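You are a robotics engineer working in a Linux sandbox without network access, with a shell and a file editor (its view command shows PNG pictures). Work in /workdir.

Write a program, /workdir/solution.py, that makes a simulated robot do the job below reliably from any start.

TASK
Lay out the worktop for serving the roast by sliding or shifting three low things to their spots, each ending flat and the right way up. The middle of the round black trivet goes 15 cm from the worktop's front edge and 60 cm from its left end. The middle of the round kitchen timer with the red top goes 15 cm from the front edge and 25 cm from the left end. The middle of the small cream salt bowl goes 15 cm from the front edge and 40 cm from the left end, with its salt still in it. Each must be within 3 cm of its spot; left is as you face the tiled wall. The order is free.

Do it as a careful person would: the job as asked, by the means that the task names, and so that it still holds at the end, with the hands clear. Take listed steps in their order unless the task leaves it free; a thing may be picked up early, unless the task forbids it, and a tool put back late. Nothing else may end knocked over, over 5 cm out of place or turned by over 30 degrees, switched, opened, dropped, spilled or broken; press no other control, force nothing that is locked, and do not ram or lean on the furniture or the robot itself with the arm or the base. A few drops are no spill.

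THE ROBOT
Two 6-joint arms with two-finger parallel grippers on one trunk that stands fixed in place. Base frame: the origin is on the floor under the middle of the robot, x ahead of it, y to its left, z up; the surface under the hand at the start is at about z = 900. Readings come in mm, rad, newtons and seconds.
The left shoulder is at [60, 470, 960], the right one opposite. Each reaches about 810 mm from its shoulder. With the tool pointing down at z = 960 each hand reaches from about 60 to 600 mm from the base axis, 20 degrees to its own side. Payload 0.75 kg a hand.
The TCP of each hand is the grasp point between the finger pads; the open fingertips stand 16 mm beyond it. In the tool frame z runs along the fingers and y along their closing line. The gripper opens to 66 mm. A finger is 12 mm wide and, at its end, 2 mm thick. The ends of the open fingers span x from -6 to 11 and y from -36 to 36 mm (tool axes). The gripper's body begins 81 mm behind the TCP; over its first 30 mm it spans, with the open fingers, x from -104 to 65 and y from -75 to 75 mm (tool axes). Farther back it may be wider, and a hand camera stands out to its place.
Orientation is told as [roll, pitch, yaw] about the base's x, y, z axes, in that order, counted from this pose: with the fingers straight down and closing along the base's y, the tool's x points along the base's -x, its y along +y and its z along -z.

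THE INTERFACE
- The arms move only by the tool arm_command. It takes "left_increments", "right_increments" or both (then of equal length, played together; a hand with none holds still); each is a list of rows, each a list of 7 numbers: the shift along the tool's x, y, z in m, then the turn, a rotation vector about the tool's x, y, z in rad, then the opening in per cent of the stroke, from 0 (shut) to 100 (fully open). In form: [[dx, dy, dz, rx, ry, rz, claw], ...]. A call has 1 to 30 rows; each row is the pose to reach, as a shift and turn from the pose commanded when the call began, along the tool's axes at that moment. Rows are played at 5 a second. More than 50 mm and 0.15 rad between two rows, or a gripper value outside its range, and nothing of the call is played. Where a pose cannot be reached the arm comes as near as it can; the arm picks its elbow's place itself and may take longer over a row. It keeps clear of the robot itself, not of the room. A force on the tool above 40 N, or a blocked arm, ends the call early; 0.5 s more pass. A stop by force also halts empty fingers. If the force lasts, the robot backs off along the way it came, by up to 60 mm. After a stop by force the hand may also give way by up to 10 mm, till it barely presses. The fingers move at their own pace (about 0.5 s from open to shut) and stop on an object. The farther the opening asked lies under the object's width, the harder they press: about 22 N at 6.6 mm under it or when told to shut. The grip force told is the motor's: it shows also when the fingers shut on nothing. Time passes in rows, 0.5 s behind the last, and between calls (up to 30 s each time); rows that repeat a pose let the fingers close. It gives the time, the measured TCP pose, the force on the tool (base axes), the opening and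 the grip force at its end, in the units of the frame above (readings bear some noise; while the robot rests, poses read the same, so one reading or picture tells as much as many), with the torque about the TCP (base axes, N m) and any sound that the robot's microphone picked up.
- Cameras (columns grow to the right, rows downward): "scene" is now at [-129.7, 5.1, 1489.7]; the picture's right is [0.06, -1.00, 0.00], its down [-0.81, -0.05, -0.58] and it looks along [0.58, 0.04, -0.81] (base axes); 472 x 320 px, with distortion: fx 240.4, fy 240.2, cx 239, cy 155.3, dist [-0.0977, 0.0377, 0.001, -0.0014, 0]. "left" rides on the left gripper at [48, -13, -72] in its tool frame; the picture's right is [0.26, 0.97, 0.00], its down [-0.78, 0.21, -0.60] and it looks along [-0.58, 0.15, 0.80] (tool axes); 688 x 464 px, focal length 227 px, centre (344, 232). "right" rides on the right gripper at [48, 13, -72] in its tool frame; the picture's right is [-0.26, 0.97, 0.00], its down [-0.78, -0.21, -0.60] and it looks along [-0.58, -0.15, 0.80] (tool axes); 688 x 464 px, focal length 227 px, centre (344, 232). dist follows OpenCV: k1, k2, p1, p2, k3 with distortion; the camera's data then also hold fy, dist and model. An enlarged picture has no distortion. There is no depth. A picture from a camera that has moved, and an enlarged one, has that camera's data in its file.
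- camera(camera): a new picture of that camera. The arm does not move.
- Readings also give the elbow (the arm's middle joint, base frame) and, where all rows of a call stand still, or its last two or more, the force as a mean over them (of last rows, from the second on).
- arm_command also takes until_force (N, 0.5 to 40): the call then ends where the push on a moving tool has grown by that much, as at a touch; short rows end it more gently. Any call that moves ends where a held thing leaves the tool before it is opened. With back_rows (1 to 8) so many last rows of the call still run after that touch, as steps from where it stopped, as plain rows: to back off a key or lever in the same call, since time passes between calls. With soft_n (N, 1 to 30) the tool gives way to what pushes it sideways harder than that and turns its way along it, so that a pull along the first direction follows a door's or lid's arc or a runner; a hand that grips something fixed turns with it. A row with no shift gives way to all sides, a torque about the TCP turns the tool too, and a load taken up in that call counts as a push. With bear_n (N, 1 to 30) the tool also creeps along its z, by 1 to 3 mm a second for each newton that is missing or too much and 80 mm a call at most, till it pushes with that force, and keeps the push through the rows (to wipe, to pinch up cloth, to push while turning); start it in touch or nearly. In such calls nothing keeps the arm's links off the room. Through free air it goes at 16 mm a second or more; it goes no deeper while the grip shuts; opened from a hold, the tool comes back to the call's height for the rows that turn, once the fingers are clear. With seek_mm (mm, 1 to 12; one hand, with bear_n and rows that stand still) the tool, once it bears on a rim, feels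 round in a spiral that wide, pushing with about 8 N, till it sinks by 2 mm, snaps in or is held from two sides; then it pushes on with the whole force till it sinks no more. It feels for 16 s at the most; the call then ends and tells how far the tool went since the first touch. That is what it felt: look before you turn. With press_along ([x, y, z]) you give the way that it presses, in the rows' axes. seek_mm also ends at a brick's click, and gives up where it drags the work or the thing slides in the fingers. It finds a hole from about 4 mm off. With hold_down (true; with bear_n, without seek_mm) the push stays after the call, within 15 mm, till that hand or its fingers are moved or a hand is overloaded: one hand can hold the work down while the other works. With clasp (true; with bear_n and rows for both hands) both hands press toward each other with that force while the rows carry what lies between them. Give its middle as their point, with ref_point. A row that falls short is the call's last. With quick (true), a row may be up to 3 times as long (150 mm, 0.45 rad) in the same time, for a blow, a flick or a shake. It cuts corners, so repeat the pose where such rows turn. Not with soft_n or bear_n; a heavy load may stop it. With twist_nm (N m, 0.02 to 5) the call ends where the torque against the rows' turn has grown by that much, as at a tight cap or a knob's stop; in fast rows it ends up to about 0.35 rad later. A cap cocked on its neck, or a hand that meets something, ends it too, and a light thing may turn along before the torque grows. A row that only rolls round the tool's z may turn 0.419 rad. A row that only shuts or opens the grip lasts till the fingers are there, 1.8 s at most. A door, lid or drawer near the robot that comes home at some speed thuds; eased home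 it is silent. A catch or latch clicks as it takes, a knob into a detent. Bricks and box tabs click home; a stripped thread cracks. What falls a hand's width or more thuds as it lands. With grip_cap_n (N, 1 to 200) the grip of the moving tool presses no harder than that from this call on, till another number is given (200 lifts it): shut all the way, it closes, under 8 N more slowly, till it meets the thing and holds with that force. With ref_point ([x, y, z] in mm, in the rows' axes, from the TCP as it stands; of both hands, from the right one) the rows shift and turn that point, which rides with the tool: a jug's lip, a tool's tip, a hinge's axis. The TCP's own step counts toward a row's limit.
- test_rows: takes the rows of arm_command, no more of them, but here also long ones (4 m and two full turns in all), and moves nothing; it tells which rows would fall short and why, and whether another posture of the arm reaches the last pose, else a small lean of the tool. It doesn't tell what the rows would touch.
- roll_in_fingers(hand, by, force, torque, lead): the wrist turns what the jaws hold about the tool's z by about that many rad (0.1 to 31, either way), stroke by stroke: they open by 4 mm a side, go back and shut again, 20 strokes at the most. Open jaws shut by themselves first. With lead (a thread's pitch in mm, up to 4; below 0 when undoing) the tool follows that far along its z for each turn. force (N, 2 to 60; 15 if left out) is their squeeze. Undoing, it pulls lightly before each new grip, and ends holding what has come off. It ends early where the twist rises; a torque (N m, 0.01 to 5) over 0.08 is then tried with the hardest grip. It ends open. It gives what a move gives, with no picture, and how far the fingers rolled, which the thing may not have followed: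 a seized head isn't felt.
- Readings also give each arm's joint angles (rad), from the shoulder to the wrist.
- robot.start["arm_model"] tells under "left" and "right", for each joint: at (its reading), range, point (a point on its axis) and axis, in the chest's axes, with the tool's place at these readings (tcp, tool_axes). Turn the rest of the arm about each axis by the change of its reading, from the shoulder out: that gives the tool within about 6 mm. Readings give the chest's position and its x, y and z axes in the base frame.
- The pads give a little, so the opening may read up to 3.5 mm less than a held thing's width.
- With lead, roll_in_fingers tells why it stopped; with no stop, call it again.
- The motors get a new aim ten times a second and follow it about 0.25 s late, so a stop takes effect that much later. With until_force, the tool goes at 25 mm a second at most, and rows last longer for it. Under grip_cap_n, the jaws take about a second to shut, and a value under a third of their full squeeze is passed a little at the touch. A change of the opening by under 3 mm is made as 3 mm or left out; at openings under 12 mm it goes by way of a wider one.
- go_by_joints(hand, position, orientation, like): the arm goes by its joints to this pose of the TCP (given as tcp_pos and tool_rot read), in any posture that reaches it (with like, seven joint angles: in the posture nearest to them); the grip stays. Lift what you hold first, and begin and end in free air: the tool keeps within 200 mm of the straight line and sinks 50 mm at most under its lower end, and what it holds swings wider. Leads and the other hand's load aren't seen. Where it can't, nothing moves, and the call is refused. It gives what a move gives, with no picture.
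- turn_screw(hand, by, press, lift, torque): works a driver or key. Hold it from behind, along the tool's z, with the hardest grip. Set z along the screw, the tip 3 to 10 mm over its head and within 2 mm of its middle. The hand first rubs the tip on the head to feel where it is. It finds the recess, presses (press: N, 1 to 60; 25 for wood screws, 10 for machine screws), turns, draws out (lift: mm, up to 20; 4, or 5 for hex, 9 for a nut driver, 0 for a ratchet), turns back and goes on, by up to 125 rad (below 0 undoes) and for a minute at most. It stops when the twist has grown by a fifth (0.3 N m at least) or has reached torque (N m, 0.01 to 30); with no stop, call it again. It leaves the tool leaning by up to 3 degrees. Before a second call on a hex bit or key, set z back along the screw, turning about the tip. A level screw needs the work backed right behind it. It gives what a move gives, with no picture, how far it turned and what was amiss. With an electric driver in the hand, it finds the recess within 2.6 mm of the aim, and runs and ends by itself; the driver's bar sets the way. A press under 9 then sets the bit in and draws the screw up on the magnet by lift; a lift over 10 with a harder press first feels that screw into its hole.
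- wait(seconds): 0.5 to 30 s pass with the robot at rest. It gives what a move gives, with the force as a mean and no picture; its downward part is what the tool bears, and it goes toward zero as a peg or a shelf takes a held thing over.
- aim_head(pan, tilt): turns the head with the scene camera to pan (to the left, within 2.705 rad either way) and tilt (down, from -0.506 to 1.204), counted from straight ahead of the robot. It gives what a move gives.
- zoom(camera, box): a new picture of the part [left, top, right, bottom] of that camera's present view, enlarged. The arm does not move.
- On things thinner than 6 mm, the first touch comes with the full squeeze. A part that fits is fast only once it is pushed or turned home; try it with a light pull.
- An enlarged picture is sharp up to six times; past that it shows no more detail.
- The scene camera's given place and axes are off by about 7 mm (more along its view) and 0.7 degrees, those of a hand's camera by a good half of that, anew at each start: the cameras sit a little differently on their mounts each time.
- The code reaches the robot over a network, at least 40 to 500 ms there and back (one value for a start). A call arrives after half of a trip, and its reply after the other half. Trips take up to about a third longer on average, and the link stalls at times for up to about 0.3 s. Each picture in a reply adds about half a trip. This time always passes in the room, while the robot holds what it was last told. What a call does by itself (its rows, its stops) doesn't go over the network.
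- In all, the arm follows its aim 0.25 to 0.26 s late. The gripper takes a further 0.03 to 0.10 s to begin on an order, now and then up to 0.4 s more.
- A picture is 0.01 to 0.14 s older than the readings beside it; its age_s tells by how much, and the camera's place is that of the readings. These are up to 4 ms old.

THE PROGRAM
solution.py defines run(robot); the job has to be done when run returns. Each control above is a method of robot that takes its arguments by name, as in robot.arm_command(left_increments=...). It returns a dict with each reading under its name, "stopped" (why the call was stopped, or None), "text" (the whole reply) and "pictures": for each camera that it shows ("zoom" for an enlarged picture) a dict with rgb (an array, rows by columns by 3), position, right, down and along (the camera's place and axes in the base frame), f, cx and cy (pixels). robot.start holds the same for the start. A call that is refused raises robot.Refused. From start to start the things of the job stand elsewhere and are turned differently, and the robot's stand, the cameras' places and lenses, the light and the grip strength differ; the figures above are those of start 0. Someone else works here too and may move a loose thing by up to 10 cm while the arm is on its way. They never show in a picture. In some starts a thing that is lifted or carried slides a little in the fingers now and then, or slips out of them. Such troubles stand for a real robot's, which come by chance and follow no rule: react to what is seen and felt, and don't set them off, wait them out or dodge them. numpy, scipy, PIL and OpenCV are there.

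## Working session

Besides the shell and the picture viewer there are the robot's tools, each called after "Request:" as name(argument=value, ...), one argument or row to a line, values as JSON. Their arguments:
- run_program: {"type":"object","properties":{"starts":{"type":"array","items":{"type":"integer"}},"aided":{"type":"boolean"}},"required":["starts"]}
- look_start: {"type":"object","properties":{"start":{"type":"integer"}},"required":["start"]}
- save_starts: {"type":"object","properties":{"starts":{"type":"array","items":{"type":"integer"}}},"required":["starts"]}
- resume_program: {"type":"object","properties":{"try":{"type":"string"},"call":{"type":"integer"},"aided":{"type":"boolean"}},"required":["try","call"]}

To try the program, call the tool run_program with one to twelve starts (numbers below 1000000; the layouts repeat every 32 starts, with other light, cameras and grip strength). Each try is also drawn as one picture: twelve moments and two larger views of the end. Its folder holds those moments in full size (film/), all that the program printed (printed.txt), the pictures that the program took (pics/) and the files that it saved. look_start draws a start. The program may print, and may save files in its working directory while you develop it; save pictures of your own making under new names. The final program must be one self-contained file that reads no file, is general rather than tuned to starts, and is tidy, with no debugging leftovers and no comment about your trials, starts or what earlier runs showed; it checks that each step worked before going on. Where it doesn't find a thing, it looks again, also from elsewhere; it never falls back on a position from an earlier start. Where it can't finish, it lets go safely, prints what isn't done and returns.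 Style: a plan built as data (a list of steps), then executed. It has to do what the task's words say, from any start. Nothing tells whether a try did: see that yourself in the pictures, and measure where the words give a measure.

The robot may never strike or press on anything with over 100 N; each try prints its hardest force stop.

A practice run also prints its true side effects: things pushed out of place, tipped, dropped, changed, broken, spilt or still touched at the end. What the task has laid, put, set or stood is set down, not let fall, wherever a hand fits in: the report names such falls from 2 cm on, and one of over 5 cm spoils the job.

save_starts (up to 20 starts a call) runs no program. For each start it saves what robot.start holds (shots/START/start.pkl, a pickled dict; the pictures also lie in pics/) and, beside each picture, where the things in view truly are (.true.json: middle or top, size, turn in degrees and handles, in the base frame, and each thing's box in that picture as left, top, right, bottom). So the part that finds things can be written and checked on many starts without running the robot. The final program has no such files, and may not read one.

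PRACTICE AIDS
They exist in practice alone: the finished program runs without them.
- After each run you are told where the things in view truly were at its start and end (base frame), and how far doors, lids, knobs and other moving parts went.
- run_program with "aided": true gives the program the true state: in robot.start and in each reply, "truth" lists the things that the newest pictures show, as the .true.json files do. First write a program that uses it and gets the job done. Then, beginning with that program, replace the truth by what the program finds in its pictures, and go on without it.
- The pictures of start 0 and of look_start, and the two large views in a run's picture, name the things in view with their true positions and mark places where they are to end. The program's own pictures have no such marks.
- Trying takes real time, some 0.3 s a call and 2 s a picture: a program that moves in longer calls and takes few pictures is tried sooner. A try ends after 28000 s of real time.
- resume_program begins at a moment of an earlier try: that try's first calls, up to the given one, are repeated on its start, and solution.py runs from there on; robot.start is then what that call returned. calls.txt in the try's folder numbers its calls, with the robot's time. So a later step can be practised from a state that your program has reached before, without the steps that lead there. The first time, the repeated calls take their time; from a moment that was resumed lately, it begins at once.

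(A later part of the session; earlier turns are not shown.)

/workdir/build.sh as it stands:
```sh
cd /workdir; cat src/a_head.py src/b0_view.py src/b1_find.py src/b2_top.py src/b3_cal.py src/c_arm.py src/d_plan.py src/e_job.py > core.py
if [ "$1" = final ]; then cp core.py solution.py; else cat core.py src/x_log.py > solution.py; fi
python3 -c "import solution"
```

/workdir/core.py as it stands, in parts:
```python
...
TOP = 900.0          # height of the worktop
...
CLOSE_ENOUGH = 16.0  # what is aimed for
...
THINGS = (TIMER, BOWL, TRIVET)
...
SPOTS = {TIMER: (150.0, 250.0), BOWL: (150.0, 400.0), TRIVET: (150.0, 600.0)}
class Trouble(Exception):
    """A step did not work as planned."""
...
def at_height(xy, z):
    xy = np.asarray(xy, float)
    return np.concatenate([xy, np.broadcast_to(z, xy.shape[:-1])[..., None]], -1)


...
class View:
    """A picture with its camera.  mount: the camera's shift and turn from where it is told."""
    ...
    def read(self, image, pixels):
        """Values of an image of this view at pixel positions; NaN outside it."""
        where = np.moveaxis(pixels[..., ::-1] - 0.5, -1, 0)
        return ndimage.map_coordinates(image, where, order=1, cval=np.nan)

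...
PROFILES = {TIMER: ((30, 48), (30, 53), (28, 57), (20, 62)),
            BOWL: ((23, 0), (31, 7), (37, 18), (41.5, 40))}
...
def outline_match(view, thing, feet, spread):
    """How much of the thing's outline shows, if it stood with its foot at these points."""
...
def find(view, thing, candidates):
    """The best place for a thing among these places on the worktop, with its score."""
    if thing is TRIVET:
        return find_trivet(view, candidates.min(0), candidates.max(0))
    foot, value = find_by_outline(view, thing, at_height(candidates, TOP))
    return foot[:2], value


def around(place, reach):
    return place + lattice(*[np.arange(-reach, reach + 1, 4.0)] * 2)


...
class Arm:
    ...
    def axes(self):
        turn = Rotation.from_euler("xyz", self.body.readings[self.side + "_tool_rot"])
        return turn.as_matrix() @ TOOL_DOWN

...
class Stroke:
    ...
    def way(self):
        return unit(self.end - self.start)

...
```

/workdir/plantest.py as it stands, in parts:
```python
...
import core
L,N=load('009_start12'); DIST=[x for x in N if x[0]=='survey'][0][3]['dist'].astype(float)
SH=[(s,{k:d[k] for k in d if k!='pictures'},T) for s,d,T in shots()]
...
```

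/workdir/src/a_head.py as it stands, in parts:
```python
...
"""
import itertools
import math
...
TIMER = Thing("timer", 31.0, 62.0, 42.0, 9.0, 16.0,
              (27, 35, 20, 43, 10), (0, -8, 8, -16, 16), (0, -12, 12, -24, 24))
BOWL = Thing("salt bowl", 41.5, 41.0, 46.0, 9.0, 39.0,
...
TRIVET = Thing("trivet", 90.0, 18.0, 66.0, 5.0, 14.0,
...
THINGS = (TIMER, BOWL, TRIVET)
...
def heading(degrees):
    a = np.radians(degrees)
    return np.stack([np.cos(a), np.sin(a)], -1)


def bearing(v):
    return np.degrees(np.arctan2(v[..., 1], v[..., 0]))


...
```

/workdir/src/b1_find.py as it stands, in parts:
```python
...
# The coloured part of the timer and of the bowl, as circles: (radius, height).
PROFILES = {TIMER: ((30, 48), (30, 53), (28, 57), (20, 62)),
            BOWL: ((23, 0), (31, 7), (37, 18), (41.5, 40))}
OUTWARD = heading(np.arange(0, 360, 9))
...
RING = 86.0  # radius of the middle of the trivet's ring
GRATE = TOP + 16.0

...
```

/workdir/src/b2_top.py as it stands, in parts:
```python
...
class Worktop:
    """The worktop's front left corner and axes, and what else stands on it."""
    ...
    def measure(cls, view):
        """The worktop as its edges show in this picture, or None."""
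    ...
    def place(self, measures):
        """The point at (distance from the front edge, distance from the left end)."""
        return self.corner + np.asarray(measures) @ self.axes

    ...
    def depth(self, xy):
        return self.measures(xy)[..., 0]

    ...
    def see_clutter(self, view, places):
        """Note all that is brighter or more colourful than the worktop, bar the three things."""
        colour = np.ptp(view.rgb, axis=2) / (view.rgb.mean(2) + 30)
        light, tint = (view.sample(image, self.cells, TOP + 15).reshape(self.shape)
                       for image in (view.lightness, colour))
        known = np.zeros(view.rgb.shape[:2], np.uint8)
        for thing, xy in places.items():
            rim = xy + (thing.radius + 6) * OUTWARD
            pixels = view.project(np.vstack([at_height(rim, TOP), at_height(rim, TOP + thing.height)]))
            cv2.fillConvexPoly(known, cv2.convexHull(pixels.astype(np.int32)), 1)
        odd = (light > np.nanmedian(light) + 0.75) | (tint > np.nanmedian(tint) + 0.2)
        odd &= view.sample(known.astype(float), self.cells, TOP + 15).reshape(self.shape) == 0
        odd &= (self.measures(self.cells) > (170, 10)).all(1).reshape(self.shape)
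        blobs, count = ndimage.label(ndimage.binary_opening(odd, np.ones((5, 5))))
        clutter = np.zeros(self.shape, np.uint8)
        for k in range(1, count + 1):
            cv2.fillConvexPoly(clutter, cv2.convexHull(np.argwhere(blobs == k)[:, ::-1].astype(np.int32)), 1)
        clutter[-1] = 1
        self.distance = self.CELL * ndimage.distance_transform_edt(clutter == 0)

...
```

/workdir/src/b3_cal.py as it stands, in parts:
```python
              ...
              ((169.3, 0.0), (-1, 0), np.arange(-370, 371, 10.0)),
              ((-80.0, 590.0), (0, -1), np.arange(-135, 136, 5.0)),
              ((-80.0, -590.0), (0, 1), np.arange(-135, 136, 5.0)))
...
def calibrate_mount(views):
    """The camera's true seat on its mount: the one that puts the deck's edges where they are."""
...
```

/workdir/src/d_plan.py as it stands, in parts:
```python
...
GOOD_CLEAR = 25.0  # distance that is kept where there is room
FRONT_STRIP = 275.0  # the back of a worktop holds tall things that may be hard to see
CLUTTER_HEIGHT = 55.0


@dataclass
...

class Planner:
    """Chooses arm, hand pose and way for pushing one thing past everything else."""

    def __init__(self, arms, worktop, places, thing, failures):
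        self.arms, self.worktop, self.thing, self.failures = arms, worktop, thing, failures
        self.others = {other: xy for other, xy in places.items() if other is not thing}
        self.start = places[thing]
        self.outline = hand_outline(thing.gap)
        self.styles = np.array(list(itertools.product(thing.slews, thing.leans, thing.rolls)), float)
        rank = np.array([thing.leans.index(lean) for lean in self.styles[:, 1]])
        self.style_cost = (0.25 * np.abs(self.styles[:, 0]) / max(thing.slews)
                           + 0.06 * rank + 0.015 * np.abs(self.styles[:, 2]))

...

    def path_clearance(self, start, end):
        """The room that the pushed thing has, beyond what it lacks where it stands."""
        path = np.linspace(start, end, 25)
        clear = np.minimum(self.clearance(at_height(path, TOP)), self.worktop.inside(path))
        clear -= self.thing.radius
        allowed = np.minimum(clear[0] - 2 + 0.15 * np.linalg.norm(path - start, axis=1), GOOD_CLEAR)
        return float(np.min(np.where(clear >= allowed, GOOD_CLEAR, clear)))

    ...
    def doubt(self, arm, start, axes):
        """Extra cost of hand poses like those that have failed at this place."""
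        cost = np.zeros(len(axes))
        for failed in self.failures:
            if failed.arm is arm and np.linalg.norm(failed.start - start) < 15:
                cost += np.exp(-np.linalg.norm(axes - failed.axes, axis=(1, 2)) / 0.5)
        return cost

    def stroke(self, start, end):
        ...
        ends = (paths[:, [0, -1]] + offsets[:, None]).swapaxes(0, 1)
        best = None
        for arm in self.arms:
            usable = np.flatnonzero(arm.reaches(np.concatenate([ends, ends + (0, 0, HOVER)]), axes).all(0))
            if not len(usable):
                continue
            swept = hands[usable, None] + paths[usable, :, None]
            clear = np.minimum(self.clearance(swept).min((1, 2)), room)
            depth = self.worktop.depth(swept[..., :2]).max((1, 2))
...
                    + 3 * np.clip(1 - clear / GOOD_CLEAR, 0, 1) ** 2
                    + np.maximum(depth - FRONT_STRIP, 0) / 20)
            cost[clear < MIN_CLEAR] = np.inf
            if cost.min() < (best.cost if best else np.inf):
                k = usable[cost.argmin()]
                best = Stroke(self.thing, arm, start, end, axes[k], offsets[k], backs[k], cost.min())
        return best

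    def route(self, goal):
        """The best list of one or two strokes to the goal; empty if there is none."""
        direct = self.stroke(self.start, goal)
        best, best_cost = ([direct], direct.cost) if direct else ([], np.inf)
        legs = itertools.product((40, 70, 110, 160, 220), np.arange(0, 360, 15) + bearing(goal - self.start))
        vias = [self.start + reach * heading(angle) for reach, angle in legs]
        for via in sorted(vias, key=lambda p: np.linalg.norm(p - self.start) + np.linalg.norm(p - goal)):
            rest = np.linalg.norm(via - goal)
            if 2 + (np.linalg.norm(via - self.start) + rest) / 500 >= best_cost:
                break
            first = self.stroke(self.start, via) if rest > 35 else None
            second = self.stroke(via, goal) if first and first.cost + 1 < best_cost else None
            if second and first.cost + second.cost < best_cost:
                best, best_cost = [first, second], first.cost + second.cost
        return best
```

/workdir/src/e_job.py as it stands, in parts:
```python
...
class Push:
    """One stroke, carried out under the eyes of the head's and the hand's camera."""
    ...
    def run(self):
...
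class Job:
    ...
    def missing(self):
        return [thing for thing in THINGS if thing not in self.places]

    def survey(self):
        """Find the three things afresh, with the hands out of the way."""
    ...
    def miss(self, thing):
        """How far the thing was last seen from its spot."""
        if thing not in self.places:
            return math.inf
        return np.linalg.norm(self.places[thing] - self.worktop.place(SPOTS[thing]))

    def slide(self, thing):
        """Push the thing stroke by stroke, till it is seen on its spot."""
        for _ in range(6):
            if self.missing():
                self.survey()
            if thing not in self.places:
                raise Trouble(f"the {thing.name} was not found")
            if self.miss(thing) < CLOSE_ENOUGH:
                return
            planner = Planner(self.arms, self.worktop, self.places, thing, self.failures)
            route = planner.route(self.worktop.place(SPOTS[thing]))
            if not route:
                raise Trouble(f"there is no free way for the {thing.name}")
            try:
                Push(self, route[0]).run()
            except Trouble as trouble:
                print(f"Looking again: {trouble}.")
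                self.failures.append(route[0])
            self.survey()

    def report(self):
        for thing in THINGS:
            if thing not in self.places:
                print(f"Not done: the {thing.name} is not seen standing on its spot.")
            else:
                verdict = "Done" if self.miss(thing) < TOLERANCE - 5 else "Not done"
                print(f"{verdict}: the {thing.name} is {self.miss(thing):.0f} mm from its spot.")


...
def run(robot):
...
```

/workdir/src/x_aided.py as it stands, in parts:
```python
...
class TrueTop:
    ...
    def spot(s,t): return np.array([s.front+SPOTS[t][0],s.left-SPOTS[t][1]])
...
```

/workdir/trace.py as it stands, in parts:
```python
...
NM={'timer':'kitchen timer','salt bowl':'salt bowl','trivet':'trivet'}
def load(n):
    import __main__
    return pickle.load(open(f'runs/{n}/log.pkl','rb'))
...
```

```bash
cd /workdir; python3 - <<'E'
def sub(p,a,b):
    s=open(p).read(); assert s.count(a)==1,(p,a,s.count(a)); open(p,'w').write(s.replace(a,b))
p='src/a_head.py'
s=open(p).read().replace('(0, -12, 12, -24, 24))','(0, -12, 12, -22, 22, -30, 30))').replace('(15, 6, 24, -5, 33), (0,), (0, -6, 6, -12, 12))','(15, 6, 24, -5, 33, -15), (0,), (0, -6, 6, -12, 12, -17, 17))').replace('import itertools','import heapq\nimport itertools'); open(p,'w').write(s)
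p='src/d_plan.py'
sub(p,'(0.25 * np.abs(self.styles[:, 0]) / max(thing.slews)','(0.6 * (self.styles[:, 0] / max(thing.slews)) ** 2')
sub(p,'''            depth = self.worktop.depth(swept[..., :2]).max((1, 2))
            cost = (1 + length / 500 + self.style_cost[usable] + self.doubt(arm, start, axes[usable])
                    + 3 * np.clip(1 - clear / GOOD_CLEAR, 0, 1) ** 2
                    + np.maximum(depth - FRONT_STRIP, 0) / 20)
''','''            cost = (least_cost(start, end) + self.style_cost[usable] + self.doubt(arm, start, axes[usable])
                    + 3 * np.clip(1 - clear / GOOD_CLEAR, 0, 1) ** 2
                    + self.intrusion(swept[..., :2]).max((1, 2)) / 15)
''')
sub(p,'''    def path_clearance(''','''    def intrusion(self, xy):
        """How far these points reach beyond the front strip and the thing's own footprint."""
        beside = np.linalg.norm(xy - self.start, axis=-1) - self.thing.radius
        return np.minimum(self.worktop.depth(xy) - FRONT_STRIP, beside).clip(0)

    def path_clearance(''')
sub(p,'''class Planner:''','''def least_cost(start, end):
    """What a stroke costs at best."""
    length = np.linalg.norm(end - start)
    return 1 + length / 500 if length else 0.0


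class Planner:''')
s=open(p).read(); s=s[:s.index('    def route(self, goal):')]+'''    def route(self, goal):
        """The cheapest list of strokes to the goal that a best-first search finds; empty if none."""
        best, best_cost = [], math.inf
        queue, visited, order = [], set(), itertools.count()

        def branch(strokes, here):
            turns = np.arange(0, 360, 30 if strokes else 10) + bearing(goal - here)
            vias = [here + reach * heading(turn) for reach in VIA_REACHES for turn in turns]
            for end in [goal] + [via for via in vias if np.linalg.norm(via - goal) > 35]:
                bound = sum(s.cost for s in strokes) + least_cost(here, end) + least_cost(end, goal)
                heapq.heappush(queue, (bound, next(order), strokes, here, end))

        branch([], self.start)
        while queue and queue[0][0] < best_cost and len(visited) < 150:
            _, _, strokes, here, end = heapq.heappop(queue)
            cell = tuple(end // 20)
            stroke = None if strokes and cell in visited and end is not goal else self.stroke(here, end)
            if not stroke:
                continue
            strokes = strokes + [stroke]
            if end is not goal:
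                visited.add(cell)
                branch(strokes, end)
            elif sum(s.cost for s in strokes) < best_cost:
                best, best_cost = strokes, sum(s.cost for s in strokes)
        return best


'''
s=s.replace('CLUTTER_HEIGHT = 55.0\n','CLUTTER_HEIGHT = 55.0\nVIA_REACHES = (40, 70, 110, 160, 220)\n'); open(p,'w').write(s)
E
sh build.sh; export OMP_NUM_THREADS=1; time timeout 570 python3 plantest.py "range(300)"
```

```text
60 False cook 15 n 2 t 4 [280,500] {'time': '[225,363]', 'salt': '[138,529]', 'triv': '[197,757]'} time:none salt:r2.4 triv:r2.1 time:none time:none
72 True cook -15 n 3 t 1 [230,450] {'time': '[151,253]', 'salt': '[147,402]', 'triv': '[241,784]'} time:l1.3 salt:r1.3 triv:r5.8
91 True cook 4 n 3 t 1 [230,450] {'time': '[147,251]', 'salt': '[151,400]', 'triv': '[204,764]'} time:l1.3 salt:r1.5 triv:r2.9
122 True cook 3 n 3 t 2 [280,450] {'time': '[150,248]', 'salt': '[148,400]', 'triv': '[249,735]'} time:l2.1 salt:r3.0 triv:r6.1
144 False cook 31 n 3 t 2 [230,450] {'time': '[193,335]', 'salt': '[150,399]', 'triv': '[171,808]'} time:l1.3 salt:r1.3 triv:r1.4 time:none time:none
156 True cook 4 n 4 t 2 [280,500] {'time': '[182,360]', 'salt': '[138,529]', 'triv': '[238,737]'} time:l2.1 time:l1.2 salt:r1.6 triv:r5.9
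197 True cook 3 n 3 t 2 [280,350] {'time': '[151,252]', 'salt': '[151,400]', 'triv': '[215,787]'} time:r1.2 salt:r2.7 triv:r3.9
204 False cook 184 n 3 t 6 [280,500] {'time': '[150,252]', 'salt': '[148,399]', 'triv': '[259,736]'} time:l2.1 time:l1.3 salt:r1.7 triv:none triv:none triv:none
205 False cook 45 n 3 t 4 [230,400] {'time': '[154,249]', 'salt': '[207,362]', 'triv': '[162,794]'} time:r1.5 salt:r1.3 triv:r1.4 salt:none salt:none
240 True cook -8 n 3 t 1 [230,450] {'time': '[152,251]', 'salt': '[110,529]', 'triv': '[236,780]'} time:l1.3 salt:r1.3 triv:r5.7
242 True cook 6 n 3 t 1 [280,450] {'time': '[151,252]', 'salt': '[146,400]', 'triv': '[203,765]'} time:l2.1 salt:r3.0 triv:r2.8
257 True cook -14 n 3 t 1 [280,600] {'time': '[151,252]', 'salt': '[149,396]', 'triv': '[219,762]'} time:l1.6 salt:l2.2 triv:r4.9
272 False cook 89 n 3 t 3 [230,550] {'time': '[225,447]', 'salt': '[171,551]', 'triv': '[125,818]'} time:none salt:r1.6 salt:l1.5 triv:r1.4 time:none time:none
276 False cook 15 n 4 t 2 [280,500] {'time': '[150,251]', 'salt': '[209,448]', 'triv': '[197,757]'} time:l2.1 time:l1.2 salt:r1.7 triv:r2.1 salt:none salt:none
278 False cook 88 n 3 t 3 [280,350] {'time': '[149,251]', 'salt': '[231,422]', 'triv': '[129,795]'} time:r1.3 salt:r2.6 triv:r1.4 salt:none salt:none
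300 fail 7 near 8 mean strokes 3.3933333333333335 max t 6.22188401222229
real	1m57.190s
user	3m46.668s
sys	0m5.672s
```

```bash
cd /workdir; python3 - <<'E'
def sub(p,a,b):
    s=open(p).read(); assert s.count(a)==1,(p,a,s.count(a)); open(p,'w').write(s.replace(a,b))
sub('src/b2_top.py','np.ones((5, 5))','np.ones((7, 7))')
p='src/b3_cal.py'
sub(p,'852.0','857.0'); sub(p,'-239.0','-238.4'); sub(p,'169.3','167.3'); sub(p,'(-80.0, 590.0)','(-80.0, 586.5)'); sub(p,'-590.0','-586.5')
sub('plantest.py',"DIST=[x for x in N if x[0]=='survey'][0][3]['dist'].astype(float)","""x=[x for x in N if x[0]=='survey'][0]; e=[e for e in L[x[1]:x[2]] if e['name']=='camera'][-1]
w=Worktop(x[3]['corner'],-x[3]['axes'][1]); w.see_clutter(View(e['pics']['scene'],e['mount']),{t:x[3]['places'][t.name] for t in THINGS}); DIST=w.distance""")
E
sh build.sh; export OMP_NUM_THREADS=1; python3 plantest.py "[60,144,204,205,272,276,278]"
cat > prof.py <<'E'
from trace import *; import core,glob
np.set_printoptions(precision=1)
D=[];W=[]
for f in sorted(glob.glob('runs/009*/log.pkl')):
    L,N=load(f.split('/')[1])
    m=calibrate_mount([View(e['pics']['scene']) for e in L if e['tag']=='calibrate' and e['name']=='camera'])
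    h=L[-1]['true']['herb dish']['centre']
    W+=[Worktop.measure(View(e['pics']['scene'],m)).corner-(h[0]-360,h[1]+565) for e in L if e['tag']=='measure_worktop' and e['name']=='camera']
    D+=[(View(e['pics']['scene'],m),e['true']) for e in L if e['tag']=='survey' and e['name']=='camera']
print('corner',np.mean(W,0),np.std(W,0))
for t in THINGS:
    def errs():
        E=[];V=[]
        for v,T in D:
            c=np.array(T[NM[t.name]]['centre'][:2]); p,val=find(v,t,around(c,8)); E.append(p-c); V.append(val)
        return np.mean(E,0),np.std(E,0),np.min(V)
    print(t.name,errs())
    if t in PROFILES:
        def sc(P):
            PROFILES[t]=tuple(map(tuple,P)); return np.mean([outline_match(v,t,at_height(T[NM[t.name]]['centre'][:2],TOP)[None],0.012)[0] for v,T in D])
        P=np.array(PROFILES[t],float); best=sc(P)
        for it in range(8):
            for i in range(P.size):
                for d in(1,-1):
                    Q=P.copy(); Q.flat[i]+=d; s=sc(Q)
                    if s>best+3e-4: P,best=Q,s
        sc(P); print(P.tolist(),errs())
E
python3 prof.py
```

```text
60 False cook 15 n 2 t 7 [280,500] {'time': '[225,363]', 'salt': '[138,529]', 'triv': '[197,757]'} time:none salt:r2.4 triv:r2.1 time:none time:none
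144 False cook 31 n 3 t 4 [230,450] {'time': '[193,335]', 'salt': '[150,399]', 'triv': '[171,808]'} time:l1.3 salt:r1.3 triv:r1.4 time:none time:none
204 False cook 184 n 3 t 6 [280,500] {'time': '[150,252]', 'salt': '[148,399]', 'triv': '[259,736]'} time:l2.1 time:l1.3 salt:r1.7 triv:none triv:none triv:none
205 False cook 45 n 3 t 6 [230,400] {'time': '[154,249]', 'salt': '[207,362]', 'triv': '[162,794]'} time:r1.5 salt:r1.3 triv:r1.4 salt:none salt:none
272 True cook 89 n 4 t 3 [230,550] {'time': '[225,447]', 'salt': '[171,551]', 'triv': '[125,818]'} time:l7.9 time:l1.7 salt:r1.6 triv:r1.4
276 False cook 15 n 4 t 4 [280,500] {'time': '[150,251]', 'salt': '[209,448]', 'triv': '[197,757]'} time:l2.1 time:l1.2 salt:r1.7 triv:r2.1 salt:none salt:none
278 False cook 88 n 3 t 5 [280,350] {'time': '[149,251]', 'salt': '[231,422]', 'triv': '[129,795]'} time:r1.3 salt:r2.6 triv:r1.4 salt:none salt:none
7 fail 6 near 0 mean strokes 3.142857142857143 max t 7.00191855430603
corner [ 0.7 -0.9] [0.5 0.5]
timer (array([6.2, 1.5]), array([1.1, 1.3]), np.float32(0.92134035))
[[27.0, 50.0], [32.0, 56.0], [31.0, 61.0], [20.0, 62.0]] (array([ 0.4, -0.2]), array([1.1, 0.5]), np.float32(0.93764555))
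salt bowl (array([ 2.7, -0.2]), array([0.6, 1. ]), np.float32(0.9496352))
[[23.0, 0.0], [30.0, 8.0], [35.0, 20.0], [43.5, 42.0]] (array([-0.6, -0.3]), array([0.8, 0.8]), np.float32(0.96027213))
trivet (array([ 1.8, -2.6]), array([0.9, 0.9]), np.float32(0.9569451))
```

```bash
cd /workdir; python3 - <<'E'
def sub(p,a,b):
    s=open(p).read(); assert s.count(a)==1,(p,a,s.count(a)); open(p,'w').write(s.replace(a,b))
p='src/b1_find.py'
sub(p,'((30, 48), (30, 53), (28, 57), (20, 62))','((28, 50), (31, 55), (31, 61), (20, 62))')
sub(p,'((23, 0), (31, 7), (37, 18), (41.5, 40))','((23, 0), (30, 8), (36, 20), (43, 42))')
sub(p,'TOP + 16.0','TOP + 18.0')
p='src/e_job.py'
s=open(p).read(); a=s.index('    def slide(self, thing):'); b=s.index('    def report(self):')
s=s[:a]+'''    def next_stroke(self, things):
        """The first stroke for the first of these things that is off its spot and has a free way."""
        for thing in things:
            if thing in self.places and self.miss(thing) >= CLOSE_ENOUGH:
                planner = Planner(self.arms, self.worktop, self.places, thing, self.failures)
                route = planner.route(self.worktop.place(SPOTS[thing]))
                if route:
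                    return route[0]
        return None

    def slide(self, thing):
        """Push stroke by stroke, till the thing is seen on its spot.  Things due before it come first."""
        for _ in range(7):
            if self.missing():
                self.survey()
            if thing not in self.places:
                raise Trouble(f"the {thing.name} was not found")
            if self.miss(thing) < CLOSE_ENOUGH:
                return
            stroke = self.next_stroke(THINGS[:THINGS.index(thing) + 1])
            if not stroke:
                raise Trouble(f"there is no free way for the {thing.name}")
            try:
                Push(self, stroke).run()
            except Trouble as trouble:
                print(f"Looking again: {trouble}.")
                self.failures.append(stroke)
            self.survey()

'''+s[b:]
open(p,'w').write(s)
E
sh build.sh
```

```text
(no output)
```

Request:
run_program(
  starts=[7,9,11,13,14,15,16,18],
  aided=true,
)

```text
start 7: the program ran to its end; ended at 291 s after 250 calls; force stops 0; side effects: none; picture: runs/010_start7/film.png
truly, at the start (base frame, mm): kitchen timer middle [334.0, -30.0, 917.0], turned 117.0 degrees; salt bowl middle [385.0, -146.0, 920.0], turned 17.0 degrees; trivet middle [352.0, -348.0, 909.0], turned 109.0 degrees; dial middle [334.0, -30.0, 948.0], turned to 0.0 degrees (shut 0.0, open 355.0); red potato middle [563.0, 85.0, 939.0], turned -45.0 degrees; bay leaf middle [575.0, -165.0, 905.0], turned -86.0 degrees; herb dish middle [590.0, -165.0, 909.0], turned -90.0 degrees; bay leaf middle [604.0, -165.0, 905.0], turned -95.0 degrees; heat dial middle [536.0, -505.0, 972.0], turned to -60.0 degrees (shut -60.0, open 60.0); red potato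 middle [578.0, 182.0, 939.0], turned -61.0 degrees; top drawer unit drawer middle [462.0, 62.0, 779.0], slid to 0.0 (shut 0.0, open 475.0); red potato middle [638.0, 90.0, 941.0], turned 16.0 degrees; timer key middle [545.0, -569.0, 963.0], slid to -0.0 (shut 0.0, open 2.0); red potato middle [641.0, 171.0, 936.0], turned -72.0 degrees; wooden board middle [625.0, 215.0, 911.0], turned -87.0 degrees; garlic bulb middle [560.0, 335.0, 948.0], turned -90.0 degrees
truly, at the end (base frame, mm): kitchen timer middle [381.0, 152.0, 917.0], turned 102.0 degrees; salt bowl middle [380.0, -2.0, 920.0], turned 15.0 degrees; trivet middle [379.0, -197.0, 909.0], turned 109.0 degrees; heat dial middle [536.0, -505.0, 972.0], turned to -60.0 degrees (shut -60.0, open 60.0); timer key middle [545.0, -569.0, 963.0], slid to -0.0 (shut 0.0, open 2.0); clear key middle [545.0, -608.0, 963.0], slid to -0.0 (shut 0.0, open 2.0); garlic bulb middle [560.0, 335.0, 948.0], turned -90.0 degrees; dial middle [381.0, 152.0, 948.0], turned to 0.0 degrees (shut 0.0, open 355.0); slow cooker pot middle [700.0, -550.0, 1036.0], turned -90.0 degrees
truly, parts that move: dial turns from 0 (shut) to 355 (open) degrees: 0 at the start, 0 to 0 on the way, 0 at the end; heat dial turns from -60 (shut) to 60 (open) degrees: -60 at the start, -60 to -60 on the way, -60 at the end; top drawer unit drawer slides from 0 (shut) to 475 (open) mm: 0 at the start, 0 to 0 on the way, 0 at the end; timer key slides from 0 (shut) to 2 (open) mm: -0 at the start, -0 to -0 on the way, -0 at the end; clear key slides from 0 (shut) to 2 (open) mm: -0 at the start, -0 to -0 on the way, -0 at the end; second drawer unit drawer slides from 0 (shut) to 475 (open) mm: 0 at the start, 0 to 0 on the way, 0 at the end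; left pantry cupboard door turns from 0 (shut) to 108 (open) degrees: 0 at the start, 0 to 0 on the way, 0 at the end
Looking again: the timer is not before the fingers.
Looking again: the timer is not before the fingers.
Done: the timer is 3 mm from its spot.
Done: the salt bowl is 0 mm from its spot.
Done: the trivet is 3 mm from its spot.

start 9: the program ran to its end; ended at 176 s after 194 calls; force stops 0; side effects: none; picture: runs/010_start9/film.png
truly, at the start (base frame, mm): kitchen timer middle [412.0, 204.0, 917.0], turned -88.0 degrees; salt bowl middle [431.0, 35.0, 920.0], turned -34.0 degrees; trivet middle [411.0, -286.0, 909.0], turned 99.0 degrees; dial middle [412.0, 204.0, 948.0], turned to 0.0 degrees (shut 0.0, open 355.0); red potato middle [613.0, 235.0, 939.0], turned -45.0 degrees; bay leaf middle [625.0, -15.0, 905.0], turned -86.0 degrees; herb dish middle [640.0, -15.0, 909.0], turned -90.0 degrees; red potato middle [628.0, 332.0, 939.0], turned -61.0 degrees; bay leaf middle [654.0, -15.0, 905.0], turned -95.0 degrees; top drawer unit drawer middle [512.0, 212.0, 779.0], slid to 0.0 (shut 0.0, open 475.0); red potato middle [688.0, 240.0, 941.0], turned 16.0 degrees
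truly, at the end (base frame, mm): kitchen timer middle [427.0, 298.0, 917.0], turned -82.0 degrees; salt bowl middle [426.0, 153.0, 920.0], turned -28.0 degrees; trivet middle [429.0, -48.0, 909.0], turned 97.0 degrees; dial middle [427.0, 298.0, 948.0], turned to 0.0 degrees (shut 0.0, open 355.0); clear key middle [595.0, -458.0, 963.0], slid to -0.0 (shut 0.0, open 2.0); timer key middle [595.0, -419.0, 963.0], slid to -0.0 (shut 0.0, open 2.0); garlic bulb middle [610.0, 485.0, 948.0], turned -90.0 degrees; heat dial middle [585.0, -355.0, 972.0], turned to -60.0 degrees (shut -60.0, open 60.0); red potato middle [628.0, 332.0, 939.0], turned -61.0 degrees
truly, parts that move: dial turns from 0 (shut) to 355 (open) degrees: 0 at the start, 0 to 0 on the way, 0 at the end; top drawer unit drawer slides from 0 (shut) to 475 (open) mm: 0 at the start, 0 to 0 on the way, 0 at the end; clear key slides from 0 (shut) to 2 (open) mm: -0 at the start, -0 to -0 on the way, -0 at the end; timer key slides from 0 (shut) to 2 (open) mm: -0 at the start, -0 to -0 on the way, -0 at the end; heat dial turns from -60 (shut) to 60 (open) degrees: -60 at the start, -60 to -60 on the way, -60 at the end; second drawer unit drawer slides from 0 (shut) to 475 (open) mm: 0 at the start, 0 to 0 on the way, 0 at the end; left pantry cupboard door turns from 0 (shut) to 108 (open) degrees: 0 at the start, 0 to 0 on the way, 0 at the end; right pantry cupboard door turns from 0 (shut) to 108 (open) degrees: 0 at the start, 0 to 0 on the way, 0 at the end
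Done: the timer is 2 mm from its spot.
Done: the salt bowl is 5 mm from its spot.
Done: the trivet is 3 mm from its spot.

start 11: the program ran to its end; ended at 170 s after 164 calls; force stops 0; side effects: none; picture: runs/010_start11/film.png
truly, at the start (base frame, mm): kitchen timer middle [329.0, -5.0, 917.0], turned -32.0 degrees; salt bowl middle [347.0, -142.0, 920.0], turned 11.0 degrees; trivet middle [387.0, -468.0, 909.0], turned -87.0 degrees; dial middle [329.0, -5.0, 948.0], turned to 0.0 degrees (shut 0.0, open 355.0); red potato middle [563.0, 85.0, 939.0], turned -45.0 degrees; bay leaf middle [575.0, -165.0, 905.0], turned -86.0 degrees; top drawer unit drawer middle [462.0, 62.0, 779.0], slid to 0.0 (shut 0.0, open 475.0); red potato middle [578.0, 182.0, 939.0], turned -61.0 degrees; herb dish middle [590.0, -165.0, 909.0], turned -90.0 degrees; bay leaf middle [604.0, -165.0, 905.0], turned -95.0 degrees; red potato middle [638.0, 90.0, 941.0], turned 16.0 degrees; timer key middle [545.0, -569.0, 963.0], slid to -0.0 (shut 0.0, open 2.0); red potato middle [641.0, 171.0, 936.0], turned -72.0 degrees; wooden board middle [625.0, 215.0, 911.0], turned -87.0 degrees; clear key middle [545.0, -608.0, 963.0], slid to -0.0 (shut 0.0, open 2.0); garlic bulb middle [560.0, 335.0, 948.0], turned -90.0 degrees
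truly, at the end (base frame, mm): kitchen timer middle [381.0, 149.0, 917.0], turned -27.0 degrees; salt bowl middle [382.0, -2.0, 920.0], turned 1.0 degrees; trivet middle [381.0, -198.0, 909.0], turned -88.0 degrees; heat dial middle [535.0, -505.0, 972.0], turned to -60.0 degrees (shut -60.0, open 60.0); timer key middle [545.0, -569.0, 963.0], slid to -0.0 (shut 0.0, open 2.0); clear key middle [545.0, -608.0, 963.0], slid to -0.0 (shut 0.0, open 2.0); garlic bulb middle [560.0, 335.0, 948.0], turned -90.0 degrees; dial middle [381.0, 149.0, 948.0], turned to 0.2 degrees (shut 0.0, open 355.0); slow cooker pot middle [700.0, -550.0, 1036.0], turned -90.0 degrees
truly, parts that move: dial turns from 0 (shut) to 355 (open) degrees: 0 at the start, 0 to 0.2 on the way, 0.2 at the end; top drawer unit drawer slides from 0 (shut) to 475 (open) mm: 0 at the start, 0 to 0 on the way, 0 at the end; timer key slides from 0 (shut) to 2 (open) mm: -0 at the start, -0 to -0 on the way, -0 at the end; clear key slides from 0 (shut) to 2 (open) mm: -0 at the start, -0 to -0 on the way, -0 at the end; heat dial turns from -60 (shut) to 60 (open) degrees: -60 at the start, -60 to -60 on the way, -60 at the end; second drawer unit drawer slides from 0 (shut) to 475 (open) mm: 0 at the start, 0 to 0 on the way, 0 at the end; right pantry cupboard door turns from 0 (shut) to 108 (open) degrees: 0 at the start, 0 to 0 on the way, 0 at the end; left pantry cupboard door turns from 0 (shut) to 108 (open) degrees: 0 at the start, 0 to 0 on the way, 0 at the end
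Done: the timer is 2 mm from its spot.
Done: the salt bowl is 2 mm from its spot.
Done: the trivet is 2 mm from its spot.

start 13: the program ran to its end; ended at 193 s after 143 calls; force stops 0; side effects: none; picture: runs/010_start13/film.png
truly, at the start (base frame, mm): kitchen timer middle [333.0, 43.0, 917.0], turned -4.0 degrees; salt bowl middle [349.0, -156.0, 920.0], turned 38.0 degrees; trivet middle [392.0, -394.0, 909.0], turned -35.0 degrees; dial middle [333.0, 43.0, 948.0], turned to 0.0 degrees (shut 0.0, open 355.0); red potato middle [563.0, 85.0, 939.0], turned -45.0 degrees; bay leaf middle [575.0, -165.0, 905.0], turned -86.0 degrees; herb dish middle [590.0, -165.0, 909.0], turned -90.0 degrees; red potato middle [578.0, 182.0, 939.0], turned -61.0 degrees; top drawer unit drawer middle [462.0, 62.0, 779.0], slid to 0.0 (shut 0.0, open 475.0); bay leaf middle [604.0, -165.0, 905.0], turned -95.0 degrees; red potato middle [638.0, 90.0, 941.0], turned 16.0 degrees; red potato middle [641.0, 171.0, 936.0], turned -72.0 degrees; wooden board middle [625.0, 215.0, 911.0], turned -87.0 degrees; heat dial middle [535.0, -505.0, 972.0], turned to -60.0 degrees (shut -60.0, open 60.0); garlic bulb middle [560.0, 335.0, 948.0], turned -90.0 degrees; red potato middle [709.0, 90.0, 940.0], turned -11.0 degrees
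truly, at the end (base frame, mm): kitchen timer middle [379.0, 148.0, 917.0], turned -2.0 degrees; salt bowl middle [379.0, -5.0, 920.0], turned 53.0 degrees; trivet middle [382.0, -201.0, 909.0], turned -37.0 degrees; heat dial middle [535.0, -505.0, 972.0], turned to -60.0 degrees (shut -60.0, open 60.0); timer key middle [545.0, -569.0, 963.0], slid to -0.0 (shut 0.0, open 2.0); clear key middle [545.0, -608.0, 963.0], slid to -0.0 (shut 0.0, open 2.0); garlic bulb middle [560.0, 335.0, 948.0], turned -90.0 degrees; dial middle [379.0, 148.0, 948.0], turned to 0.0 degrees (shut 0.0, open 355.0); slow cooker pot middle [700.0, -550.0, 1036.0], turned -90.0 degrees
truly, parts that move: dial turns from 0 (shut) to 355 (open) degrees: 0 at the start, 0 to 0 on the way, 0 at the end; top drawer unit drawer slides from 0 (shut) to 475 (open) mm: 0 at the start, 0 to 0 on the way, 0 at the end; heat dial turns from -60 (shut) to 60 (open) degrees: -60 at the start, -60 to -60 on the way, -60 at the end; timer key slides from 0 (shut) to 2 (open) mm: -0 at the start, -0 to -0 on the way, -0 at the end; clear key slides from 0 (shut) to 2 (open) mm: -0 at the start, -0 to -0 on the way, -0 at the end; second drawer unit drawer slides from 0 (shut) to 475 (open) mm: 0 at the start, 0 to 0 on the way, 0 at the end; left pantry cupboard door turns from 0 (shut) to 108 (open) degrees: 0 at the start, 0 to 0 on the way, 0 at the end
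Done: the timer is 1 mm from its spot.
Done: the salt bowl is 4 mm from its spot.
Done: the trivet is 1 mm from its spot.

start 14: the program ran to its end; ended at 187 s after 177 calls; force stops 0; side effects: none; picture: runs/010_start14/film.png
truly, at the start (base frame, mm): kitchen timer middle [380.0, -18.0, 917.0], turned -154.0 degrees; salt bowl middle [494.0, -170.0, 920.0], turned -136.0 degrees; trivet middle [409.0, -445.0, 909.0], turned -129.0 degrees; dial middle [380.0, -18.0, 948.0], turned to 0.0 degrees (shut 0.0, open 355.0); garlic bulb middle [610.0, 285.0, 948.0], turned -90.0 degrees; bay leaf middle [625.0, -215.0, 905.0], turned -86.0 degrees; herb dish middle [640.0, -215.0, 909.0], turned -90.0 degrees
truly, at the end (base frame, mm): kitchen timer middle [428.0, 98.0, 917.0], turned -148.0 degrees; salt bowl middle [429.0, -51.0, 920.0], turned -152.0 degrees; trivet middle [430.0, -250.0, 909.0], turned -130.0 degrees; heat dial middle [585.0, -555.0, 972.0], turned to -60.0 degrees (shut -60.0, open 60.0); timer key middle [595.0, -619.0, 963.0], slid to -0.0 (shut 0.0, open 2.0); clear key middle [595.0, -658.0, 963.0], slid to -0.0 (shut 0.0, open 2.0); garlic bulb middle [610.0, 285.0, 948.0], turned -90.0 degrees
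truly, parts that move: dial turns from 0 (shut) to 355 (open) degrees: 0 at the start, 0 to 0 on the way, 0 at the end; heat dial turns from -60 (shut) to 60 (open) degrees: -60 at the start, -60 to -60 on the way, -60 at the end; clear key slides from 0 (shut) to 2 (open) mm: -0 at the start, -0 to -0 on the way, -0 at the end; top drawer unit drawer slides from 0 (shut) to 475 (open) mm: 0 at the start, 0 to 0 on the way, 0 at the end; second drawer unit drawer slides from 0 (shut) to 475 (open) mm: 0 at the start, 0 to 0 on the way, 0 at the end; left pantry cupboard door turns from 0 (shut) to 108 (open) degrees: 0 at the start, 0 to 0 on the way, 0 at the end; timer key slides from 0 (shut) to 2 (open) mm: -0 at the start, -0 to -0 on the way, -0 at the end
Looking again: the salt bowl has left the fingers.
Done: the timer is 2 mm from its spot.
Done: the salt bowl is 1 mm from its spot.
Done: the trivet is 1 mm from its spot.

start 15: the program ran to its end; ended at 178 s after 200 calls; force stops 0; side effects: none; picture: runs/010_start15/film.png
truly, at the start (base frame, mm): kitchen timer middle [421.0, 129.0, 917.0], turned 45.0 degrees; salt bowl middle [439.0, -91.0, 920.0], turned -86.0 degrees; trivet middle [340.0, -336.0, 909.0], turned -7.0 degrees; dial middle [421.0, 129.0, 948.0], turned to 0.0 degrees (shut 0.0, open 355.0); bay leaf middle [575.0, -115.0, 905.0], turned -86.0 degrees; red potato middle [563.0, 135.0, 939.0], turned -45.0 degrees; herb dish middle [590.0, -115.0, 909.0], turned -90.0 degrees; bay leaf middle [604.0, -115.0, 905.0], turned -95.0 degrees; red potato middle [578.0, 232.0, 939.0], turned -61.0 degrees; top drawer unit drawer middle [462.0, 112.0, 779.0], slid to 0.0 (shut 0.0, open 475.0); heat dial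 middle [536.0, -455.0, 972.0], turned to -60.0 degrees (shut -60.0, open 60.0); red potato middle [638.0, 140.0, 941.0], turned 16.0 degrees; red potato middle [641.0, 221.0, 936.0], turned -72.0 degrees; garlic bulb middle [560.0, 385.0, 948.0], turned -90.0 degrees; wooden board middle [625.0, 265.0, 911.0], turned -87.0 degrees; timer key middle [545.0, -519.0, 963.0], slid to -0.0 (shut 0.0, open 2.0)
truly, at the end (base frame, mm): kitchen timer middle [381.0, 200.0, 917.0], turned 73.0 degrees; salt bowl middle [380.0, 51.0, 920.0], turned -95.0 degrees; trivet middle [380.0, -150.0, 909.0], turned -9.0 degrees; heat dial middle [536.0, -455.0, 972.0], turned to -60.0 degrees (shut -60.0, open 60.0); timer key middle [545.0, -519.0, 963.0], slid to -0.0 (shut 0.0, open 2.0); clear key middle [545.0, -558.0, 963.0], slid to -0.0 (shut 0.0, open 2.0); dial middle [381.0, 200.0, 948.0], turned to 0.0 degrees (shut 0.0, open 355.0); garlic bulb middle [560.0, 385.0, 948.0], turned -90.0 degrees; red potato middle [578.0, 232.0, 939.0], turned -61.0 degrees; slow cooker pot middle [700.0, -500.0, 1036.0], turned -90.0 degrees
truly, parts that move: dial turns from 0 (shut) to 355 (open) degrees: 0 at the start, 0 to 0.1 on the way, 0 at the end; top drawer unit drawer slides from 0 (shut) to 475 (open) mm: 0 at the start, 0 to 0 on the way, 0 at the end; heat dial turns from -60 (shut) to 60 (open) degrees: -60 at the start, -60 to -60 on the way, -60 at the end; timer key slides from 0 (shut) to 2 (open) mm: -0 at the start, -0 to -0 on the way, -0 at the end; clear key slides from 0 (shut) to 2 (open) mm: -0 at the start, -0 to -0 on the way, -0 at the end; second drawer unit drawer slides from 0 (shut) to 475 (open) mm: 0 at the start, 0 to 0 on the way, 0 at the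 end; left pantry cupboard door turns from 0 (shut) to 108 (open) degrees: 0 at the start, 0 to 0 on the way, 0 at the end
Done: the timer is 1 mm from its spot.
Done: the salt bowl is 2 mm from its spot.
Done: the trivet is 1 mm from its spot.

start 16: the program ran to its end; ended at 138 s after 139 calls; force stops 0; side effects: none; picture: runs/010_start16/film.png
truly, at the start (base frame, mm): kitchen timer middle [305.0, -36.0, 917.0], turned 37.0 degrees; salt bowl middle [421.0, -108.0, 920.0], turned 156.0 degrees; trivet middle [341.0, -290.0, 909.0], turned 159.0 degrees; dial middle [305.0, -36.0, 948.0], turned to 0.0 degrees (shut 0.0, open 355.0); red potato middle [563.0, 85.0, 939.0], turned -45.0 degrees; bay leaf middle [575.0, -165.0, 905.0], turned -86.0 degrees; herb dish middle [590.0, -165.0, 909.0], turned -90.0 degrees; top drawer unit drawer middle [462.0, 62.0, 779.0], slid to 0.0 (shut 0.0, open 475.0); red potato middle [578.0, 182.0, 939.0], turned -61.0 degrees; bay leaf middle [604.0, -165.0, 905.0], turned -95.0 degrees; red potato middle [638.0, 90.0, 941.0], turned 16.0 degrees; red potato middle [641.0, 171.0, 936.0], turned -72.0 degrees; heat dial middle [536.0, -505.0, 972.0], turned to -60.0 degrees (shut -60.0, open 60.0); wooden board middle [625.0, 215.0, 911.0], turned -87.0 degrees
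truly, at the end (base frame, mm): kitchen timer middle [380.0, 148.0, 917.0], turned 45.0 degrees; salt bowl middle [379.0, -3.0, 920.0], turned 156.0 degrees; trivet middle [381.0, -203.0, 909.0], turned 159.0 degrees; heat dial middle [536.0, -505.0, 972.0], turned to -60.0 degrees (shut -60.0, open 60.0); timer key middle [545.0, -569.0, 963.0], slid to -0.0 (shut 0.0, open 2.0); clear key middle [545.0, -608.0, 963.0], slid to -0.0 (shut 0.0, open 2.0); garlic bulb middle [560.0, 335.0, 948.0], turned -90.0 degrees; dial middle [380.0, 148.0, 948.0], turned to 0.0 degrees (shut 0.0, open 355.0); slow cooker pot middle [700.0, -550.0, 1036.0], turned -90.0 degrees
truly, parts that move: dial turns from 0 (shut) to 355 (open) degrees: 0 at the start, 0 to 0 on the way, 0 at the end; top drawer unit drawer slides from 0 (shut) to 475 (open) mm: 0 at the start, 0 to 0 on the way, 0 at the end; heat dial turns from -60 (shut) to 60 (open) degrees: -60 at the start, -60 to -60 on the way, -60 at the end; timer key slides from 0 (shut) to 2 (open) mm: -0 at the start, -0 to -0 on the way, -0 at the end; clear key slides from 0 (shut) to 2 (open) mm: -0 at the start, -0 to -0 on the way, -0 at the end; second drawer unit drawer slides from 0 (shut) to 475 (open) mm: 0 at the start, 0 to 0 on the way, 0 at the end; left pantry cupboard door turns from 0 (shut) to 108 (open) degrees: 0 at the start, 0 to 0 on the way, 0 at the end
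Done: the timer is 2 mm from its spot.
Done: the salt bowl is 3 mm from its spot.
Done: the trivet is 2 mm from its spot.

start 18: the program ran to its end; ended at 171 s after 164 calls; force stops 0; side effects: none; picture: runs/010_start18/film.png
truly, at the start (base frame, mm): kitchen timer middle [396.0, 244.0, 917.0], turned 127.0 degrees; salt bowl middle [330.0, 130.0, 920.0], turned -26.0 degrees; trivet middle [376.0, -230.0, 909.0], turned 149.0 degrees; dial middle [396.0, 244.0, 948.0], turned to 0.0 degrees (shut 0.0, open 355.0); red potato middle [563.0, 335.0, 939.0], turned -45.0 degrees; red potato middle [578.0, 432.0, 939.0], turned -61.0 degrees; red potato middle [638.0, 340.0, 941.0], turned 16.0 degrees; red potato middle [641.0, 421.0, 936.0], turned -72.0 degrees; top drawer unit drawer middle [462.0, 312.0, 779.0], slid to 0.0 (shut 0.0, open 475.0); wooden board middle [625.0, 465.0, 911.0], turned -87.0 degrees; heat dial middle [536.0, -255.0, 972.0], turned to -60.0 degrees (shut -60.0, open 60.0); bay leaf middle [575.0, 85.0, 905.0], turned -86.0 degrees; herb dish middle [590.0, 85.0, 909.0], turned -90.0 degrees; red potato middle [708.0, 340.0, 940.0], turned -11.0 degrees; bay leaf middle [604.0, 85.0, 905.0], turned -95.0 degrees; garlic bulb middle [560.0, 585.0, 948.0], turned -90.0 degrees
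truly, at the end (base frame, mm): kitchen timer middle [381.0, 394.0, 917.0], turned 125.0 degrees; salt bowl middle [386.0, 251.0, 920.0], turned -15.0 degrees; trivet middle [382.0, 52.0, 909.0], turned 152.0 degrees; dial middle [381.0, 394.0, 948.0], turned to 0.2 degrees (shut 0.0, open 355.0); garlic bulb middle [560.0, 585.0, 948.0], turned -90.0 degrees; red potato middle [578.0, 432.0, 939.0], turned -61.0 degrees; red potato middle [563.0, 335.0, 939.0], turned -45.0 degrees; heat dial middle [536.0, -255.0, 972.0], turned to -60.0 degrees (shut -60.0, open 60.0); wooden board middle [625.0, 465.0, 911.0], turned -87.0 degrees; top drawer unit drawer middle [462.0, 312.0, 779.0], slid to 0.0 (shut 0.0, open 475.0); red potato middle [641.0, 421.0, 936.0], turned -72.0 degrees; carrot middle [630.0, 510.0, 938.0], turned -6.0 degrees; red potato middle [638.0, 340.0, 941.0], turned 16.0 degrees; oval measuring spoon middle [656.0, -516.0, 904.0], turned -168.0 degrees
truly, parts that move: dial turns from 0 (shut) to 355 (open) degrees: 0 at the start, 0 to 0.5 on the way, 0.2 at the end; top drawer unit drawer slides from 0 (shut) to 475 (open) mm: 0 at the start, 0 to 0 on the way, 0 at the end; heat dial turns from -60 (shut) to 60 (open) degrees: -60 at the start, -60 to -60 on the way, -60 at the end; clear key slides from 0 (shut) to 2 (open) mm: -0 at the start, -0 to -0 on the way, -0 at the end; timer key slides from 0 (shut) to 2 (open) mm: -0 at the start, -0 to -0 on the way, -0 at the end; second drawer unit drawer slides from 0 (shut) to 475 (open) mm: 0 at the start, 0 to 0 on the way, 0 at the end
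Done: the timer is 3 mm from its spot.
Done: the salt bowl is 5 mm from its spot.
Done: the trivet is 2 mm from its spot.
```

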